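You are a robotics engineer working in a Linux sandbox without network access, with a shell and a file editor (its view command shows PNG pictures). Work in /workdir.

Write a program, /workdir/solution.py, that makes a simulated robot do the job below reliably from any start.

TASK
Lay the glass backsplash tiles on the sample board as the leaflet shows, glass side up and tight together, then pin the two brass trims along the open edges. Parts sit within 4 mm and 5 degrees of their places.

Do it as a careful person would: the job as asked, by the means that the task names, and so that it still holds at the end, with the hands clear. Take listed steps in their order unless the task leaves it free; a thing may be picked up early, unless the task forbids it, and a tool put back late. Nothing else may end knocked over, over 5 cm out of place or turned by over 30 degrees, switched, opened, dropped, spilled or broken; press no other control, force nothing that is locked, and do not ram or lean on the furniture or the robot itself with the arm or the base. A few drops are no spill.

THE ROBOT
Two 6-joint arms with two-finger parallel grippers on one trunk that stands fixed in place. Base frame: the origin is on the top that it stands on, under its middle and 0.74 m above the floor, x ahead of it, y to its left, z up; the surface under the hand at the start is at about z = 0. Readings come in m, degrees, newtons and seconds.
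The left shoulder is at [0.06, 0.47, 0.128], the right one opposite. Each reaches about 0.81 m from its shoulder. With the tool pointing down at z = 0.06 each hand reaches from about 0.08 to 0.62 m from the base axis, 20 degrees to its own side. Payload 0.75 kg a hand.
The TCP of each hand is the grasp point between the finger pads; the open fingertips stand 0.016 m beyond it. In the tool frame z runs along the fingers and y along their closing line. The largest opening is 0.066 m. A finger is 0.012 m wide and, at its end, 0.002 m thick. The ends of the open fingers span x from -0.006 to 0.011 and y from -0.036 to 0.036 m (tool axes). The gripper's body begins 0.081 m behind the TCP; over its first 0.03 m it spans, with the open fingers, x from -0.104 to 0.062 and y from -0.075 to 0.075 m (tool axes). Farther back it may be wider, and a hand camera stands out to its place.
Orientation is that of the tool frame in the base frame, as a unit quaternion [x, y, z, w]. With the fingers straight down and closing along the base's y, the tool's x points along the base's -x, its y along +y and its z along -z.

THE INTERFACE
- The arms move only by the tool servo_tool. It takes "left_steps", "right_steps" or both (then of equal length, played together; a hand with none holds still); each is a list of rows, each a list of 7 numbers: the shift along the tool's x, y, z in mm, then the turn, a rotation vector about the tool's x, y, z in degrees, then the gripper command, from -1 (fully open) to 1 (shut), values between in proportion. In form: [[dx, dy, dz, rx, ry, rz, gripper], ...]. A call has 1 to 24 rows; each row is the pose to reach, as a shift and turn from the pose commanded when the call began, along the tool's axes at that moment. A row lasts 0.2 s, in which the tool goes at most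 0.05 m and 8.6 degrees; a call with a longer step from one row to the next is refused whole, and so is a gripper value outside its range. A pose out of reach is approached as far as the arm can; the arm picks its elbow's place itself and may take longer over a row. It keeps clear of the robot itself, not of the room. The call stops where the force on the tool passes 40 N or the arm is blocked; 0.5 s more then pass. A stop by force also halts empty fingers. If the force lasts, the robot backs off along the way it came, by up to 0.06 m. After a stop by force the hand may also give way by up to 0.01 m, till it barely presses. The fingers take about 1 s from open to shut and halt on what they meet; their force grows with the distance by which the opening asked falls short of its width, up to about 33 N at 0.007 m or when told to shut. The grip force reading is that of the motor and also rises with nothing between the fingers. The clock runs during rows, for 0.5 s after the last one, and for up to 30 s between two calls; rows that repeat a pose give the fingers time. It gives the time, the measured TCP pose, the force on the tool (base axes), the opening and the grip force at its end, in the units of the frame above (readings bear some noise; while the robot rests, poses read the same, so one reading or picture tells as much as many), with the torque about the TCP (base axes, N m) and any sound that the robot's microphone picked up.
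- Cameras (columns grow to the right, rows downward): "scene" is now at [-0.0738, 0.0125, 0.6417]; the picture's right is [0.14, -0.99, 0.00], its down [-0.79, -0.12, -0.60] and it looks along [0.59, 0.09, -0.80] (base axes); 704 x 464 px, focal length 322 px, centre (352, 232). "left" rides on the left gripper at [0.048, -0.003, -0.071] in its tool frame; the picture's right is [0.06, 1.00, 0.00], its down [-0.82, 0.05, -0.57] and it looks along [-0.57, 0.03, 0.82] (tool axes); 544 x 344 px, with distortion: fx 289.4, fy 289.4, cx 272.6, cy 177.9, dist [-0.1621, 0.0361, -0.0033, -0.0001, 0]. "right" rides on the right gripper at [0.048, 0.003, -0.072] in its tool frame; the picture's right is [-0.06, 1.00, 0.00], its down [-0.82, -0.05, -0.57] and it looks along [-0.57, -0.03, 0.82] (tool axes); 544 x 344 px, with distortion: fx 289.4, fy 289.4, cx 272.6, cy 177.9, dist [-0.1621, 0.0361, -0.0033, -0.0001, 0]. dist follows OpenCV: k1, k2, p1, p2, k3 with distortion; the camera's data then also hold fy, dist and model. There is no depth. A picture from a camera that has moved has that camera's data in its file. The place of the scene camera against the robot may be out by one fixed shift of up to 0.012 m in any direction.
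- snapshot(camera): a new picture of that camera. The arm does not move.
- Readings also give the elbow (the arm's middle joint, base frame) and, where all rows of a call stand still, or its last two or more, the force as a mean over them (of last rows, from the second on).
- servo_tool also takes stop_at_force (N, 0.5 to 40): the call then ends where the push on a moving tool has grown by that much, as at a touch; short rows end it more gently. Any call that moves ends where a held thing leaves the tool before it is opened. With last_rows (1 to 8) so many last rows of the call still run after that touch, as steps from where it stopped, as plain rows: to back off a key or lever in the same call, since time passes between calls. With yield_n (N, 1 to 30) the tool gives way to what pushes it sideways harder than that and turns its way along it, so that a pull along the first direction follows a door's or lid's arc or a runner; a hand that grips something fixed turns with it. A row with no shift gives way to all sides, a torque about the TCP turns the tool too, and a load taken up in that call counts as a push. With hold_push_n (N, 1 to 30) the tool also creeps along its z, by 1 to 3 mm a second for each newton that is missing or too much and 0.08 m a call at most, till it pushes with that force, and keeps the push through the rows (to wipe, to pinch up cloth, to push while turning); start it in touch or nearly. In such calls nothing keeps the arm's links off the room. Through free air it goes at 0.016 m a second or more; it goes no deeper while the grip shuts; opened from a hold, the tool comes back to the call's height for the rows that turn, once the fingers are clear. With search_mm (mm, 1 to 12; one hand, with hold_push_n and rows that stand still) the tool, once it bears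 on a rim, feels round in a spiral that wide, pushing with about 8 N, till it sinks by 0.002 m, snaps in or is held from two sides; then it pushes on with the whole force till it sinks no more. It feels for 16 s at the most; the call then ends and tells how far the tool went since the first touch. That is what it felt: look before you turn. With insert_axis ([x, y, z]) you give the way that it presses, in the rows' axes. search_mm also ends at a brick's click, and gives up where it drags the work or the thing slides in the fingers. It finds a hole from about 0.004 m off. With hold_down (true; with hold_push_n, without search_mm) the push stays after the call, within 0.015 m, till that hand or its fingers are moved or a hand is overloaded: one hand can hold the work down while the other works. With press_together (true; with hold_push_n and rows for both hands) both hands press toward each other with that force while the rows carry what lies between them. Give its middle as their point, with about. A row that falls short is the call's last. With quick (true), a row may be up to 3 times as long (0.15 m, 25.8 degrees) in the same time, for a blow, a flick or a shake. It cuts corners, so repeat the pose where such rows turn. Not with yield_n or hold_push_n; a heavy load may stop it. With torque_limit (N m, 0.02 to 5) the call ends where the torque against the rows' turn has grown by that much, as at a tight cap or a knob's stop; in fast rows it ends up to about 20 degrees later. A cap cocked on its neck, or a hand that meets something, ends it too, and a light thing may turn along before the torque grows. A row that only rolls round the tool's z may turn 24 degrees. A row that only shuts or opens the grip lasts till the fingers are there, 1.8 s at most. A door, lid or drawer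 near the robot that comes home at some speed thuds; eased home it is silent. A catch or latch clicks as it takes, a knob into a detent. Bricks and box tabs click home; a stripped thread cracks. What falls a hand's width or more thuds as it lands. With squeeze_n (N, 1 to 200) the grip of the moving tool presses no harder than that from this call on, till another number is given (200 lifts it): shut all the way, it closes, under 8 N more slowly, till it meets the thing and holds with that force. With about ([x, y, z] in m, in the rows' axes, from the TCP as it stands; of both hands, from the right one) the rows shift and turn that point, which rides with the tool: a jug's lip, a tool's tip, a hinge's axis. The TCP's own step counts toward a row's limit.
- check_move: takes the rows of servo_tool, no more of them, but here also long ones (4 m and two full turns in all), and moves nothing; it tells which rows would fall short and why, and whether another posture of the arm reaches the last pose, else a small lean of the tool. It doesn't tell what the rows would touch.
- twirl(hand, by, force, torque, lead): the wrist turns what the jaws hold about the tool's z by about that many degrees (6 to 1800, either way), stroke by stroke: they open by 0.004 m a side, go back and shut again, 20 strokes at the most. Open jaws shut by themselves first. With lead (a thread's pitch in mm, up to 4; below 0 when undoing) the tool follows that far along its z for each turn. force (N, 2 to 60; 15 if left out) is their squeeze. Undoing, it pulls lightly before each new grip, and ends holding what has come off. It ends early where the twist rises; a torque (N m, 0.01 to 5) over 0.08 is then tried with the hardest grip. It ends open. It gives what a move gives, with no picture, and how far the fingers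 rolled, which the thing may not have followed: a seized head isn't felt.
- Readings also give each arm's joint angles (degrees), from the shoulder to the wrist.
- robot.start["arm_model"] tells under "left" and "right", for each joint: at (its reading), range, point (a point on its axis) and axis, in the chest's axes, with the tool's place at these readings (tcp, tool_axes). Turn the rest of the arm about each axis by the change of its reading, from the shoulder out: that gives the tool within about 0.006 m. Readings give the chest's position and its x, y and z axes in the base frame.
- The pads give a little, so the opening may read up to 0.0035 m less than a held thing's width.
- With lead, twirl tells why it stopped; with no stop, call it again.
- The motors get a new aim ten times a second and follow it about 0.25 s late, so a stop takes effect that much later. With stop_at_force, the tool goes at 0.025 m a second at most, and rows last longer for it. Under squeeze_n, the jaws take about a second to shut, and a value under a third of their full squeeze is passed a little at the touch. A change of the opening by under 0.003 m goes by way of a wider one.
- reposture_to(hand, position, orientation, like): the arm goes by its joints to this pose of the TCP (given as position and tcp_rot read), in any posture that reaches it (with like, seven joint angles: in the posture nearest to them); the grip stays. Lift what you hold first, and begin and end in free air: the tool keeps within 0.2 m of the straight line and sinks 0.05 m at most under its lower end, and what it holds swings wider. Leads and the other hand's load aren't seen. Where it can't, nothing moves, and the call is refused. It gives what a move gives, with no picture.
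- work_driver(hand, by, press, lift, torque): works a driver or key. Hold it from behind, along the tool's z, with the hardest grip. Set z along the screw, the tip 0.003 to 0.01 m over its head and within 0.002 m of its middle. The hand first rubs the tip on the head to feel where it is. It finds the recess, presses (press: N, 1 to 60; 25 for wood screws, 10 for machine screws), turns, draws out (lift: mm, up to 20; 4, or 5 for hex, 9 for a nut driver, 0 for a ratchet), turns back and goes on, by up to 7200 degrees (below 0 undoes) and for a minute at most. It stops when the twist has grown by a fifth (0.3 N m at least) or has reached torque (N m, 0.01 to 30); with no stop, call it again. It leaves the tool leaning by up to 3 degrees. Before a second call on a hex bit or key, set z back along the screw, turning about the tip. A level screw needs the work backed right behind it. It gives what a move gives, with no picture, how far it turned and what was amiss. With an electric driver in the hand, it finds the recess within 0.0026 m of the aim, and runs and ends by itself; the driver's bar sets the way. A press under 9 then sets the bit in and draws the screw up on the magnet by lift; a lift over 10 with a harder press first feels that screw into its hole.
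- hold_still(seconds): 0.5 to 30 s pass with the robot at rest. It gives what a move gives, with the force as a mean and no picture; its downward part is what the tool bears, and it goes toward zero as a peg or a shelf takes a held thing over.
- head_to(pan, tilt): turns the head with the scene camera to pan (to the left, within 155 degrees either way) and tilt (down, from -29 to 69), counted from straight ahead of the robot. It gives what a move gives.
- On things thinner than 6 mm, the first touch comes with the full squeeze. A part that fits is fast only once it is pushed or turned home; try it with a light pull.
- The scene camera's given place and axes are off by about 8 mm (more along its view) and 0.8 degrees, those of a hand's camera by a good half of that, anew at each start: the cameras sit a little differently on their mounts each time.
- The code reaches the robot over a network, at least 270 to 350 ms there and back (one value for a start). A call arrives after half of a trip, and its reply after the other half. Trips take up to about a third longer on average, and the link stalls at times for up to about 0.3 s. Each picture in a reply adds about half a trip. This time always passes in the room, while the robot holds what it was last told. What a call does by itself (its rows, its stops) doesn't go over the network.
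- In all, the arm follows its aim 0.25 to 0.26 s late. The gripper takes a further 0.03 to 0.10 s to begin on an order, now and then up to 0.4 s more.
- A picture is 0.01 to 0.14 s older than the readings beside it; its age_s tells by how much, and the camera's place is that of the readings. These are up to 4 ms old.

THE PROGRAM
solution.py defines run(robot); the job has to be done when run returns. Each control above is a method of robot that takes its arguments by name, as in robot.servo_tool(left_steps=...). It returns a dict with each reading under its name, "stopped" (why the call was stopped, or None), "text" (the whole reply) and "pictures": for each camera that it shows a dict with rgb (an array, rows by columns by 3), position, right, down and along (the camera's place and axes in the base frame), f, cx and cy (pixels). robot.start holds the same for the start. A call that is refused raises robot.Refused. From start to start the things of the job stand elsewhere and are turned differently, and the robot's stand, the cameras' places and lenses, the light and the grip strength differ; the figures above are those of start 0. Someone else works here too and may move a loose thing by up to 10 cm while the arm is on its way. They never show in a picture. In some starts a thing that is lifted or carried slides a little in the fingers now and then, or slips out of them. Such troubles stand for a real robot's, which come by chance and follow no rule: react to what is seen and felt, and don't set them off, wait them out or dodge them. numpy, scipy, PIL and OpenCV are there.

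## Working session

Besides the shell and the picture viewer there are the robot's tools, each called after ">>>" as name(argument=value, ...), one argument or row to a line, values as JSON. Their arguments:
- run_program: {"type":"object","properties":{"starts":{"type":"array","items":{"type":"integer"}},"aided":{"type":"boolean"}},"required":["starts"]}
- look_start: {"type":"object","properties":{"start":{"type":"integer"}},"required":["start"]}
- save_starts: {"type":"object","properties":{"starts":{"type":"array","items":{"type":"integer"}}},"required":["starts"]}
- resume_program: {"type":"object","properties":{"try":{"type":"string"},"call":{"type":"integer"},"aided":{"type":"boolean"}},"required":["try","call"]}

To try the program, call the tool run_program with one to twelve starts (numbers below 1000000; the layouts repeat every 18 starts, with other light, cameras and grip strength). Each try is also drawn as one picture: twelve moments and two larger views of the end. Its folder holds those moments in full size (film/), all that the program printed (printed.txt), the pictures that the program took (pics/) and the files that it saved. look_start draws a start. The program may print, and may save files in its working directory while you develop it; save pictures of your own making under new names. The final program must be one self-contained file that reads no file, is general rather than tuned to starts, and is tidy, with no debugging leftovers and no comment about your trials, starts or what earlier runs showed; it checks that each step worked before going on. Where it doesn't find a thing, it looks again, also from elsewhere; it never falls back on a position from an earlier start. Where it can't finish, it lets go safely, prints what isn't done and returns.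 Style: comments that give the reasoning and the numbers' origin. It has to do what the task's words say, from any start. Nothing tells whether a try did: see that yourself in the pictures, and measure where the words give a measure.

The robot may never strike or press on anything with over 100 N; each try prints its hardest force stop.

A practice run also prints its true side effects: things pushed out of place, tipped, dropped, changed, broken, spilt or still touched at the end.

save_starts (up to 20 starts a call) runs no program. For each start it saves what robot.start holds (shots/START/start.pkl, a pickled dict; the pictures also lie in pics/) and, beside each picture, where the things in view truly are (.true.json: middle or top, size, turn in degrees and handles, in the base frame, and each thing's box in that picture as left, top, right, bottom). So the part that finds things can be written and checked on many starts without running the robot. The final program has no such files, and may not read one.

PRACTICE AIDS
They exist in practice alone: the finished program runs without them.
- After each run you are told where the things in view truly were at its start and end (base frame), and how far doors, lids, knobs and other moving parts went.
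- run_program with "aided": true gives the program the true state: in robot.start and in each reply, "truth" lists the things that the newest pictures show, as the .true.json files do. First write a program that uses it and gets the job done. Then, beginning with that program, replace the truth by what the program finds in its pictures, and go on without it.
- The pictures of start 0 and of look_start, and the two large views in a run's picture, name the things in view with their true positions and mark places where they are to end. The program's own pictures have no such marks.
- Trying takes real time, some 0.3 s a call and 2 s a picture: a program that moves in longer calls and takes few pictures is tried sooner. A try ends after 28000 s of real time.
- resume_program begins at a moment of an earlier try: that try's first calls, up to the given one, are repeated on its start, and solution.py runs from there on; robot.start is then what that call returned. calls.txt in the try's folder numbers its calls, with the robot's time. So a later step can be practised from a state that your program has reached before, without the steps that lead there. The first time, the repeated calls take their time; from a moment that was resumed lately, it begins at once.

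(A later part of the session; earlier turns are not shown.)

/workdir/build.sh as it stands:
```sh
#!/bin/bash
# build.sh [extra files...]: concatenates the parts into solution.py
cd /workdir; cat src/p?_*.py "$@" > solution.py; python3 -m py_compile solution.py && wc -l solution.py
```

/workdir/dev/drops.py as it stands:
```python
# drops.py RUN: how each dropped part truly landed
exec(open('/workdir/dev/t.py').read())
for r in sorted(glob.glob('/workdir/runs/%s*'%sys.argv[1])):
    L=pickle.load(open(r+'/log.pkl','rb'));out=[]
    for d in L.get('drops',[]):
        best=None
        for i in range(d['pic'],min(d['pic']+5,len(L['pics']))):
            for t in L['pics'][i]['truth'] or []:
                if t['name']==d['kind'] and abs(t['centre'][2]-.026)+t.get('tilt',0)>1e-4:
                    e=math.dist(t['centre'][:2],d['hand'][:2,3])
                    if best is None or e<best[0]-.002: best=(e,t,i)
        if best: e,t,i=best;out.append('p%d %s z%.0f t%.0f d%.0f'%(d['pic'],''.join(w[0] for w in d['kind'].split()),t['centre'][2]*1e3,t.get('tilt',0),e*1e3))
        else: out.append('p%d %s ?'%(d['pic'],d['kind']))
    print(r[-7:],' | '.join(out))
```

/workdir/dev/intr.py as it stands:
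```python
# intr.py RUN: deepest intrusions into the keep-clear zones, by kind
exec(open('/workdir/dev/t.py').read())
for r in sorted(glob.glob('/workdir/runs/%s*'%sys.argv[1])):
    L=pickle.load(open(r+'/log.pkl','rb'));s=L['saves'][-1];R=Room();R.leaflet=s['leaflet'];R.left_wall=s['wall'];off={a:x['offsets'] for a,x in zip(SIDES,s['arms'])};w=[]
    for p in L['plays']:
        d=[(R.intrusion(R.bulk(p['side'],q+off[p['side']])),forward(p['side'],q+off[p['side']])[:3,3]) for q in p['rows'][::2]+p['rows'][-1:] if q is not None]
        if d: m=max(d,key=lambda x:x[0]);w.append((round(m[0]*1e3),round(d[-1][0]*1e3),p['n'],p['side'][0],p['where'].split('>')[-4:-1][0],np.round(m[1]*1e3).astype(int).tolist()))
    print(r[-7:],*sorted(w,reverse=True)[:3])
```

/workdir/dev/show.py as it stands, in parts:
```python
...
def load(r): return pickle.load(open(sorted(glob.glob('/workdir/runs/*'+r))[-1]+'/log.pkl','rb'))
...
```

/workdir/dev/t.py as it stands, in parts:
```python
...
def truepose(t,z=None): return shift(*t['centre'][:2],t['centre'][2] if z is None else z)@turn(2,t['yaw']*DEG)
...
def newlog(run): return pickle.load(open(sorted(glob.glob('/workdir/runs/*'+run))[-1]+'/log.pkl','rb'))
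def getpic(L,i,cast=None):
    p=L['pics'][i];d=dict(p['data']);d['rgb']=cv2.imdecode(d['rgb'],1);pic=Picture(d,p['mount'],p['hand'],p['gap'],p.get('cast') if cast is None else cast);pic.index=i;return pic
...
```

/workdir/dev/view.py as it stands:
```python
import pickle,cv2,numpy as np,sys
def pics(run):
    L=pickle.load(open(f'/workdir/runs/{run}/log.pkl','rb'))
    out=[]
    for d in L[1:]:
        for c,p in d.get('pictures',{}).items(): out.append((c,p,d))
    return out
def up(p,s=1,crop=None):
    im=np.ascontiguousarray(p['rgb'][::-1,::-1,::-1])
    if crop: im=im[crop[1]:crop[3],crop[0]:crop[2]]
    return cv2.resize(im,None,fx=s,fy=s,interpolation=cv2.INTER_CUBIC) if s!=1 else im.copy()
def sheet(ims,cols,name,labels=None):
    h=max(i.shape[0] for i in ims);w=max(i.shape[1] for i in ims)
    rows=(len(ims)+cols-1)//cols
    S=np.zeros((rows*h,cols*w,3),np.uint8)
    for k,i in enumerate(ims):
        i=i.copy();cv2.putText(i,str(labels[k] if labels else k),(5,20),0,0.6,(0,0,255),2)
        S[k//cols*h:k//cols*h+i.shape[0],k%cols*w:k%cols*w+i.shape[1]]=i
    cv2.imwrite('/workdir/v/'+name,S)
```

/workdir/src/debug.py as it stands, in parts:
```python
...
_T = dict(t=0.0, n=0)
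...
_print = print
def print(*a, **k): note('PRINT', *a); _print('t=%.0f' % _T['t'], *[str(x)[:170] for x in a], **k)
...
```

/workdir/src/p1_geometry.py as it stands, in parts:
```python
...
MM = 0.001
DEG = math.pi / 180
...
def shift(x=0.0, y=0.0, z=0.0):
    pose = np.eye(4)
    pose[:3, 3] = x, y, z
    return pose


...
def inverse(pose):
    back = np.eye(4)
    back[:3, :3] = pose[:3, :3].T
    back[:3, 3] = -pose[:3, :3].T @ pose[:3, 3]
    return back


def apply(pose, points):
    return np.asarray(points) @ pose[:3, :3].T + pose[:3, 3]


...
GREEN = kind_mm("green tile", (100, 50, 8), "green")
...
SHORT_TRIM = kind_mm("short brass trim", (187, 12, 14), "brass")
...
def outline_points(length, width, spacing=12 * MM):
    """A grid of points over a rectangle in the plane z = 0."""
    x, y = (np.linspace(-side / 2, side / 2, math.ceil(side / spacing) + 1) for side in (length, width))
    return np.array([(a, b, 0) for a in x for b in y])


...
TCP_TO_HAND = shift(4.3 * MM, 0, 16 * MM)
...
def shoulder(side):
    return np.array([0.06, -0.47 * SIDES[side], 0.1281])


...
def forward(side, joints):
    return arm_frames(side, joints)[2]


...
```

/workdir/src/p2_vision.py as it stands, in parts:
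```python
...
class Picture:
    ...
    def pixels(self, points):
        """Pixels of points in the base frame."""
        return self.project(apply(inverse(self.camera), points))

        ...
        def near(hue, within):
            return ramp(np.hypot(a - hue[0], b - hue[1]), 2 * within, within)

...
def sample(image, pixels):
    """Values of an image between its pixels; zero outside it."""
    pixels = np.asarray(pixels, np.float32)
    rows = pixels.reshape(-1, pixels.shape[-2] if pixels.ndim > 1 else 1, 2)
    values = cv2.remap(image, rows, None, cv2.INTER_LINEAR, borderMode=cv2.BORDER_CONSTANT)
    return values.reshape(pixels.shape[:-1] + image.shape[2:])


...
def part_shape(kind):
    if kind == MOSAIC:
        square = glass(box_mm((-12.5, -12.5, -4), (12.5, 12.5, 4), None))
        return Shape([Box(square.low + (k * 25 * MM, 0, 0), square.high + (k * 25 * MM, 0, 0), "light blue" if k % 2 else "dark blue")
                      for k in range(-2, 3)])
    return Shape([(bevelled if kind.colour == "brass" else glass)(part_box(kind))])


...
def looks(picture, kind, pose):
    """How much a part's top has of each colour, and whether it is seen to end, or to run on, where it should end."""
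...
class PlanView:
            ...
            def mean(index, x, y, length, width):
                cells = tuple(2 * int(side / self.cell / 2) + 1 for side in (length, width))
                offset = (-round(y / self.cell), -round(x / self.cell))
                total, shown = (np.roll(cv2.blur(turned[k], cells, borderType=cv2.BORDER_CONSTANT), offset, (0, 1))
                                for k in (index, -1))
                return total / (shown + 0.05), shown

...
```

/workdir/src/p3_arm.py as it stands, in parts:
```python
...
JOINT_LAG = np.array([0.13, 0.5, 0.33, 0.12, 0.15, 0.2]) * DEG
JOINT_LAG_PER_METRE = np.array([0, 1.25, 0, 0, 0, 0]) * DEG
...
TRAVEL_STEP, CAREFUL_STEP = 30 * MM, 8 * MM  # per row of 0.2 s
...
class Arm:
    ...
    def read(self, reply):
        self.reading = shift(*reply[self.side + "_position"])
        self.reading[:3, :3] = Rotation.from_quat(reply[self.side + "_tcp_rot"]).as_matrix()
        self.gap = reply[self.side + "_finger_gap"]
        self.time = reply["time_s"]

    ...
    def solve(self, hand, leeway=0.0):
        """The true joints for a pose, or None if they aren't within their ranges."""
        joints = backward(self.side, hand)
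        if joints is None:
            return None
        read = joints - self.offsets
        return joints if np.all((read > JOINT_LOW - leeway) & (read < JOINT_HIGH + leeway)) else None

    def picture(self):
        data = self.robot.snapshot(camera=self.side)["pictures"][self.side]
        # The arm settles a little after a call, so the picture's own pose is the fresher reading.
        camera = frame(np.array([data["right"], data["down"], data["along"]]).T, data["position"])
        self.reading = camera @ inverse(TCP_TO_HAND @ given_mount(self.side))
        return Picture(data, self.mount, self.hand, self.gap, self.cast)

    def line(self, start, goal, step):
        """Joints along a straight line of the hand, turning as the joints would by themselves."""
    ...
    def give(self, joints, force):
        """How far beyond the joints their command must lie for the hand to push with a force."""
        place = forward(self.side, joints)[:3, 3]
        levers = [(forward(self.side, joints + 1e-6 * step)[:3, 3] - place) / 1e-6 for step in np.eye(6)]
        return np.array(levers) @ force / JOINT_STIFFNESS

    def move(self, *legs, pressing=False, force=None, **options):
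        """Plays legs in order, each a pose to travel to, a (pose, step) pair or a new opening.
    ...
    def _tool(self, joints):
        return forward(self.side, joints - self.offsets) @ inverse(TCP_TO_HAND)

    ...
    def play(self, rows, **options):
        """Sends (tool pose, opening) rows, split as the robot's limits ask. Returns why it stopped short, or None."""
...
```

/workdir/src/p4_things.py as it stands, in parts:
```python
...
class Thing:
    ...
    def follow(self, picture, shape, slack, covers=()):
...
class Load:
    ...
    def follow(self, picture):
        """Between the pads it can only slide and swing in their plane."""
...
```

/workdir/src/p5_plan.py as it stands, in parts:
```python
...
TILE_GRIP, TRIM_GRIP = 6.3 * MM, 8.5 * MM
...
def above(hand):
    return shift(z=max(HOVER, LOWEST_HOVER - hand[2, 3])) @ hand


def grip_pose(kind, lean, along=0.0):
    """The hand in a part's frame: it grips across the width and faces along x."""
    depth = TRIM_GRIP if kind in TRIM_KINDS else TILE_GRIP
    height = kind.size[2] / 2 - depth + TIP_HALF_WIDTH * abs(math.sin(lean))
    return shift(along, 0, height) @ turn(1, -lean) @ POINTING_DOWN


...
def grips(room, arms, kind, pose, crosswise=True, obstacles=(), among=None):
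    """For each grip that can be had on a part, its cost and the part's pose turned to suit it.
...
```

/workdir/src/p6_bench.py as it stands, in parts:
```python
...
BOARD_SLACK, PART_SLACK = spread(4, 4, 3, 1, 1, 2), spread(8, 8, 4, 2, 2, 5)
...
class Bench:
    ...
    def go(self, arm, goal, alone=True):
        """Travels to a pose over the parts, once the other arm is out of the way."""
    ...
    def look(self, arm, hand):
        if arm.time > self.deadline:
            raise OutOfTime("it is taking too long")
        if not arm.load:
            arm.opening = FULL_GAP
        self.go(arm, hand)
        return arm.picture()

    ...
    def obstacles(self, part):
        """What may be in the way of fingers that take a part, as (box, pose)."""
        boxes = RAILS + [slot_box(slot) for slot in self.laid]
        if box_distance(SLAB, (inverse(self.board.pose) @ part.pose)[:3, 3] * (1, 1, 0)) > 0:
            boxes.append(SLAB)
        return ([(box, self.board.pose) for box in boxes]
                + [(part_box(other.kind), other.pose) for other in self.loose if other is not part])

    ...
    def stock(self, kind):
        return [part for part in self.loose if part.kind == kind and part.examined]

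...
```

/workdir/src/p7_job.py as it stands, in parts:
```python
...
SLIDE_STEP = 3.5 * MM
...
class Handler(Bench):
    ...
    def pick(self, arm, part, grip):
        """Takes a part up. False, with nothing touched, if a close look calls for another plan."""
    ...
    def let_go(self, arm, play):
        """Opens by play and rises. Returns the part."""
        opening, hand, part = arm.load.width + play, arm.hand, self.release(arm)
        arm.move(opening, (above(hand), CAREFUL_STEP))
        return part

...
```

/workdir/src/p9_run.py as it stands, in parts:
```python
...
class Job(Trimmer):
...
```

View /workdir/v/a.png

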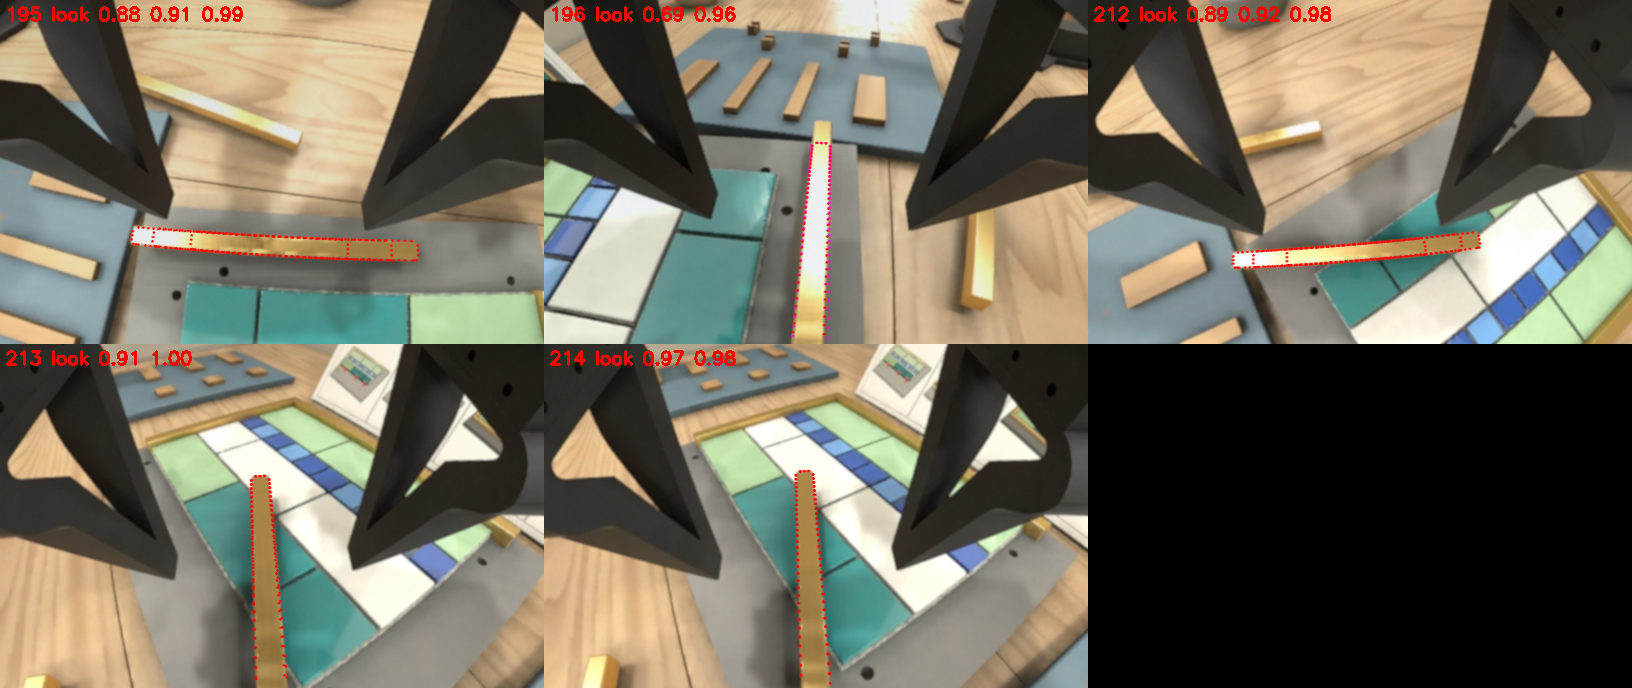

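```bash
cd /workdir && export OMP_NUM_THREADS=1
cat > dev/x_drag.py <<'E'
MAX_CALLS = 200
def _tr(j, arm, name, near):
    arm.picture(); T = [t for t in _T['truth'] if t['name'] == name]
    t = min(T, key=lambda t: math.dist(t['centre'][:2], near[:2])); return t
def _work(self):
    arm = self.arm('left')
    part = min(self.stock(GREEN), key=lambda p: -p.pose[1, 3] + p.pose[0, 3])
    G = grips(self.room, [arm], part.kind, part.pose, obstacles=self.obstacles(part)); g = min(G, key=lambda g: G[g][0]); part.pose = G[g][1]
    self.pick(arm, part, grip_pose(part.kind, g.lean, g.along))
    for where, P in (('table', shift(0.36, 0.35, 0.004)), ('board', shift(0.35, 0.11, 0.024))):
        goal = shift(z=-1.5 * MM) @ P @ inverse(arm.load.hold)
        self.go(arm, above(goal)); arm.move((goal, CAREFUL_STEP), pressing=True); part = self.let_go(arm, 12 * MM)
        for k, (force, gap) in enumerate(((2, 2), (4, 2), (8, 2), (4, 28))):
            part.follow(self.look(arm, above(part.pose @ grip_pose(GREEN, 0))), part_shape(GREEN), PART_SLACK)
            t0 = _tr(self, arm, 'green tile', part.pose[:3, 3])
            hand = part.pose @ shift(z=TILE_GRIP) @ grip_pose(GREEN, 0)
            d = shift(0, (-1) ** k * 25 * MM)
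            arm.move(gap * MM, shift(z=12 * MM) @ hand)
            arm.move((hand, SLIDE_STEP), force=np.array([0, 0, -force]))
            j0 = arm.joints; path = arm.line(arm.solve(hand), d @ hand, 2 * MM); rows = []
            for a, b in zip([arm.solve(hand)] + path, path):
                lag = JOINT_LAG + JOINT_LAG_PER_METRE * np.linalg.norm(hand[:3, 3] - shoulder(arm.side))
                rows.append((arm._tool(b + lag * np.clip((b - a) / (0.04 * DEG), -1, 1) + arm.give(b, np.array([0, 0, -force]))), arm.opening))
            h0 = arm.hand; arm.play(rows + rows[-1:] * 2); h1 = arm.hand
            arm.move((above(arm.hand), CAREFUL_STEP))
            t1 = _tr(self, arm, 'green tile', part.pose[:3, 3])
            _print(where, force, gap, 'hand', (h1 - h0)[:3, 3] * 1e3, 'dz0 %.1f' % ((h0 - hand)[2, 3] * 1e3), 'tile', np.subtract(t1['centre'], t0['centre']) * 1e3, t1['yaw'] - t0['yaw'])
            part.pose = shift(*np.subtract(t1['centre'], t0['centre'])) @ part.pose
        self.pick(arm, part, grip_pose(GREEN, 0))
Job.work = _work
E
./build.sh src/debug.py dev/x_drag.py; grep "SAVE survey" runs/025_start0/notes.txt
```

```text
2387 solution.py
55 t=147 p24 insist SAVE survey 
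```

>>> resume_program(
  try="025_start0",
  call=55,
  aided=true,
)

```text
start 0: the program ran to its end; ended at 358 s after 102 calls; force stops 0; side effects: none; picture: runs/026_start0/film.png
truly, at the start (base frame, m): sample board middle [0.367, 0.111, 0.017], turned -79.0 degrees; green tile middle [0.601, 0.578, 0.026], turned -88.0 degrees; green tile middle [0.521, 0.576, 0.026], turned -88.0 degrees; green half tile middle [0.524, 0.456, 0.026], turned -88.0 degrees; blue mosaic strip middle [0.367, -0.155, 0.026], turned -88.0 degrees; blue mosaic strip middle [0.422, -0.154, 0.026], turned -88.0 degrees; white half tile middle [0.444, 0.453, 0.026], turned -88.0 degrees; white tile middle [0.487, -0.149, 0.026], turned -88.0 degrees; white tile middle [0.441, 0.573, 0.026], turned -88.0 degrees; green tile middle [0.302, -0.154, 0.026], turned -88.0 degrees; teal tile middle [0.361, 0.571, 0.026], turned -88.0 degrees; teal half tile middle [0.604, 0.458, 0.026], turned -88.0 degrees; short brass trim middle [0.339, -0.294, 0.026], turned -23.0 degrees; long brass trim middle [0.345, -0.397, 0.012], turned 174.0 degrees; trim board middle [0.388, -0.207, 0.015], turned -88.0 degrees; tile board middle [0.492, 0.53, 0.011], turned -88.0 degrees
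truly, at the end (base frame, m): sample board middle [0.367, 0.111, 0.017], turned -79.0 degrees; green tile middle [0.601, 0.578, 0.026], turned -88.0 degrees; green tile middle [0.343, 0.145, 0.024], turned 131.0 degrees; green half tile middle [0.524, 0.456, 0.026], turned -88.0 degrees; blue mosaic strip middle [0.367, -0.155, 0.026], turned -88.0 degrees; blue mosaic strip middle [0.422, -0.154, 0.026], turned -88.0 degrees; white half tile middle [0.444, 0.453, 0.026], turned -88.0 degrees; white tile middle [0.487, -0.149, 0.026], turned -88.0 degrees; white tile middle [0.441, 0.573, 0.026], turned -88.0 degrees; green tile middle [0.302, -0.154, 0.026], turned -88.0 degrees; teal tile middle [0.361, 0.571, 0.026], turned -88.0 degrees; teal half tile middle [0.604, 0.458, 0.026], turned -88.0 degrees; short brass trim middle [0.339, -0.294, 0.026], turned -23.0 degrees; long brass trim middle [0.345, -0.397, 0.012], turned 174.0 degrees; tile board middle [0.492, 0.53, 0.011], turned -88.0 degrees; trim board middle [0.388, -0.207, 0.015], turned -88.0 degrees
restored /workdir/runs/025_start0/saves.pkl survey 
table 2 2 hand [ 0.2 25.   0.7] dz0 -1.4 tile [0. 0. 0.] 0.0
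table 4 2 hand [  0.6 -21.9   0.2] dz0 -1.5 tile [  2. -15.   0.] 0.0
table 8 2 hand [ 0.3 22.7  0.3] dz0 0.0 tile [ 2. 15.  0.] 0.0
table 4 28 hand [  1.5 -23.    0.1] dz0 -0.4 tile [  3. -18.   0.] 1.0
board 2 2 hand [-1.1 23.7  0.2] dz0 -0.7 tile [0. 8. 0.] -1.0
board 4 2 hand [  0.9 -21.9   0.3] dz0 0.4 tile [  2. -17.   0.] 0.0
board 8 2 hand [-2.3 24.1  0.3] dz0 0.0 tile [-1. 17.  0.] 0.0
board 4 28 hand [  2.2 -23.6   0.2] dz0 0.2 tile [  3. -21.   0.] 0.0
calls 157 pics 31 sim s 357.6 cpu 10
```

```bash
cd /workdir && export OMP_NUM_THREADS=1 && cat > /tmp/a.py <<'E'
exec(open('/workdir/dev/t.py').read())
rows=[]
for r in sorted(glob.glob('/workdir/runs/02[245]_*')):
    L=pickle.load(open(r+'/log.pkl','rb'))
    for p in L['plays']:
        if p['stopped'] and 'held thing' in p['stopped']:
            h=(p['reading']@TCP_TO_HAND)[:3,3];h0=forward(p['side'],p['before'])[:3,3];i=next(k for k,q in enumerate(L['pics']) if q['n']>p['n'])
            before=L['pics'][i-1]['truth'];kind=min(before,key=lambda t:math.dist(t['centre'],L['pics'][i-1]['hand'][:3,3]))['name']
            c=[t for q in L['pics'][i:i+5] for t in q['truth'] if t['name']==kind and not any(math.dist(t['centre'],b['centre'])<.002 for b in before)]
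            if c: t=min(c,key=lambda t:math.dist(t['centre'][:2],h[:2]));u=(h-h0)[:2]/np.linalg.norm((h-h0)[:2]);d=np.array(t['centre'][:2])-h[:2];print(r[-11:],kind,'way %.0f along %.0f side %.0f z%.0f tilt %s'%(np.linalg.norm(h-h0)*1e3,d@u*1e3,(u[0]*d[1]-u[1]*d[0])*1e3,t['centre'][2]*1e3,t['tilt']))
    N=L['notes']
    for a,b in zip(N,N[1:]):
        if 'pin signs' in a and (' examine ' in b or 'seat_error' in b):
            i=int(a.split()[2][1:]);s=[float(x) for x in a.split('[')[1].strip(']').split()];name=b.split()[4]
            T=[t for t in L['pics'][i]['truth'] if 'trim' in t['name'] and 'brass' in t['name']]
            if 'seat' in b: rows.append((s[1],0,'seat'));continue
            F=[f for f in L['fits'] if f['pic']==i]
            if T and F: t=min(T,key=lambda t:math.dist(t['centre'],F[-1]['fit'][0][:3,3]));rows.append((max(s),t['tilt'],r[-11:]+':%d'%i))
print('upright',sorted([(a,c) for a,b,c in rows if b<45])[::-1][:8],len(rows))
print('rolled',sorted([(a,b,c) for a,b,c in rows if b>=45]))
for run,idx,name in (('022_start3',(51,52,53),'blue mosaic strip'),('025_start2',(45,46),'green half tile'),('025_start7',(155,156,157,158),'teal half tile')):
    L=newlog(run)
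    for i in idx:
        pic=getpic(L,i);T=[t for t in L['pics'][i]['truth'] if t['name']==name and t['tilt']>45]
        if T:
            t=T[0];px=pic.pixels(apply(truepose(t),outline_points(.03,.006,.003)));
            print(run,i,t['tilt'],'rgb',np.median(sample(pic.rgb,px),0),'hue',np.median(sample(pic.hues,px),0)-(0 if L['pics'][i].get('cast') is None else L['pics'][i]['cast']),'white %.2f grey %.2f'%(sample(pic.colours['white'],px).mean(),sample(pic.colours['grey'],px).mean()))
L=newlog('025_start10');pic=getpic(L,214);F=[f for f in L['fits'] if f['pic']==214];print(looks(pic,SHORT_TRIM,F[-1]['fit'][0]))
E
timeout 400 python3 /tmp/a.py
```

```text
022_start11 green tile way 42 along -3 side 1 z26 tilt 0
022_start11 green tile way 287 along -62 side -26 z12 tilt 10
/022_start3 green tile way 98 along -58 side 2 z26 tilt 0
/022_start3 blue mosaic strip way 124 along -33 side 23 z26 tilt 125
024_start39 green tile way 42 along -5 side 4 z26 tilt 0
024_start53 green tile way 355 along -35 side -7 z14 tilt 24
024_start53 teal half tile way 44 along -2 side 0 z26 tilt 0
025_start10 short brass trim way 49 along -5 side -1 z6 tilt 90
upright [(29.3, '025_start10:195'), (23.9, '/025_start6:151'), (16.7, '/022_start4:121'), (16.4, 'seat'), (14.7, '/025_start6:167'), (11.7, '025_start15:177'), (11.4, '022_start11:121'), (10.8, 'seat')] 156
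rolled [(16.6, 90, '/025_start4:212'), (45.8, 90, '025_start15:160'), (50.0, 90, '025_start10:184'), (50.2, 180, '024_start39:282'), (50.6, 180, '024_start39:255'), (56.3, 90, '/025_start6:160'), (68.1, 180, '024_start39:268'), (74.7, 90, '/025_start4:223'), (75.0, 180, '/024_start9:103'), (84.0, 97, '025_start15:182'), (91.7, 180, '024_start39:249'), (100.9, 180, '024_start39:262'), (105.3, 180, '/025_start4:191'), (107.7, 180, '024_start39:275')]
022_start3 51 125 rgb [216.03 212.92 198.96] hue [ 0.01 -0.07] white 0.70 grey 0.15
022_start3 52 125 rgb [169.42 186.52 209.72] hue [-0.1   0.11] white 0.38 grey 0.06
022_start3 53 125 rgb [221.98 216.89 198.34] hue [ 0.02 -0.09] white 1.00 grey 0.35
025_start2 45 180 rgb [254.8  254.78 250.8 ] hue [-0.03  0.05] white 1.00 grey 0.25
025_start2 46 180 rgb [254.76 254.67 252.69] hue [-0.02  0.05] white 1.00 grey 0.23
025_start7 155 180 rgb [220.7  205.15 178.71] hue [-0.01 -0.04] white 0.92 grey 0.18
025_start7 156 180 rgb [235.5  218.57 190.77] hue [-0.01 -0.04] white 1.00 grey 0.33
025_start7 157 180 rgb [223.56 207.58 181.14] hue [-0.01 -0.04] white 1.00 grey 0.00
Looks(shades={'brass': np.float32(0.9999796)}, whole=False, runs_on=True)
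```

```bash
cd /workdir && wc -l src/*.py && cp -r src old/src_025 && grep -n "grip_pose\|TILE_GRIP\|TRIM_GRIP\|part_shape(" src/p*.py | cut -c1-170
```

```text
   144 src/debug.py
   279 src/p1_geometry.py
   470 src/p2_vision.py
   169 src/p3_arm.py
   234 src/p4_things.py
   286 src/p5_plan.py
   246 src/p6_bench.py
   283 src/p7_job.py
   186 src/p8_trim.py
    60 src/p9_run.py
  2357 total
src/p2_vision.py:317:def part_shape(kind):
src/p2_vision.py:337:    return Shape(part_shape(slot.kind).boxes, plain=[Box(each.min(0), each.max(0) - (0, 0, MM), None) for each in corners])
src/p4_things.py:121:        fit = refit(picture, part_shape(self.kind), picture.hand @ self.hold, prior, slack, least=FAIR_SUPPORT)
src/p4_things.py:136:        fit = fit_shape(picture, part_shape(kind), guess, prior)
src/p4_things.py:145:    return part_shape(SHORT_TRIM._replace(size=(length,) + SHORT_TRIM.size[1:]))
src/p4_things.py:176:            fit = fit_shape(picture, part_shape(kind), pose, spread(2.5, 3, 6, 1, 3, 0.7))
src/p5_plan.py:11:TILE_GRIP, TRIM_GRIP = 6.3 * MM, 8.5 * MM
src/p5_plan.py:27:def grip_pose(kind, lean, along=0.0):
src/p5_plan.py:29:    depth = TRIM_GRIP if kind in TRIM_KINDS else TILE_GRIP
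src/p5_plan.py:174:        cramped = CRAMPED[finger_play(obstacles, kind, pose @ turned, grip_pose(kind, 0, steps * offset))] if obstacles else 0
src/p5_plan.py:179:                                   [pose @ turned @ grip_pose(kind, lean, grip.along)], (grip, pose @ turned)))
src/p5_plan.py:198:    seconds = [shift(along) @ turned @ grip_pose(kind, lean)
src/p7_job.py:56:            if self.pick(arm, part, grip_pose(kind, grip.lean, grip.along)):
src/p7_job.py:71:            if not part.follow(arm.picture(), part_shape(part.kind), spread(2, 1)):
src/p7_job.py:88:            if not part.follow(picture, part_shape(kind), PART_SLACK):
src/p8_trim.py:80:                if not held.follow(taker.picture(), part_shape(part.kind), PART_SLACK):
src/p8_trim.py:162:        tops = [slot.place @ turned @ shift(z=TRIM_GRIP) @ grip_pose(slot.kind, lean) for turned in same_looks(slot.kind) for lean in LEANS]
```

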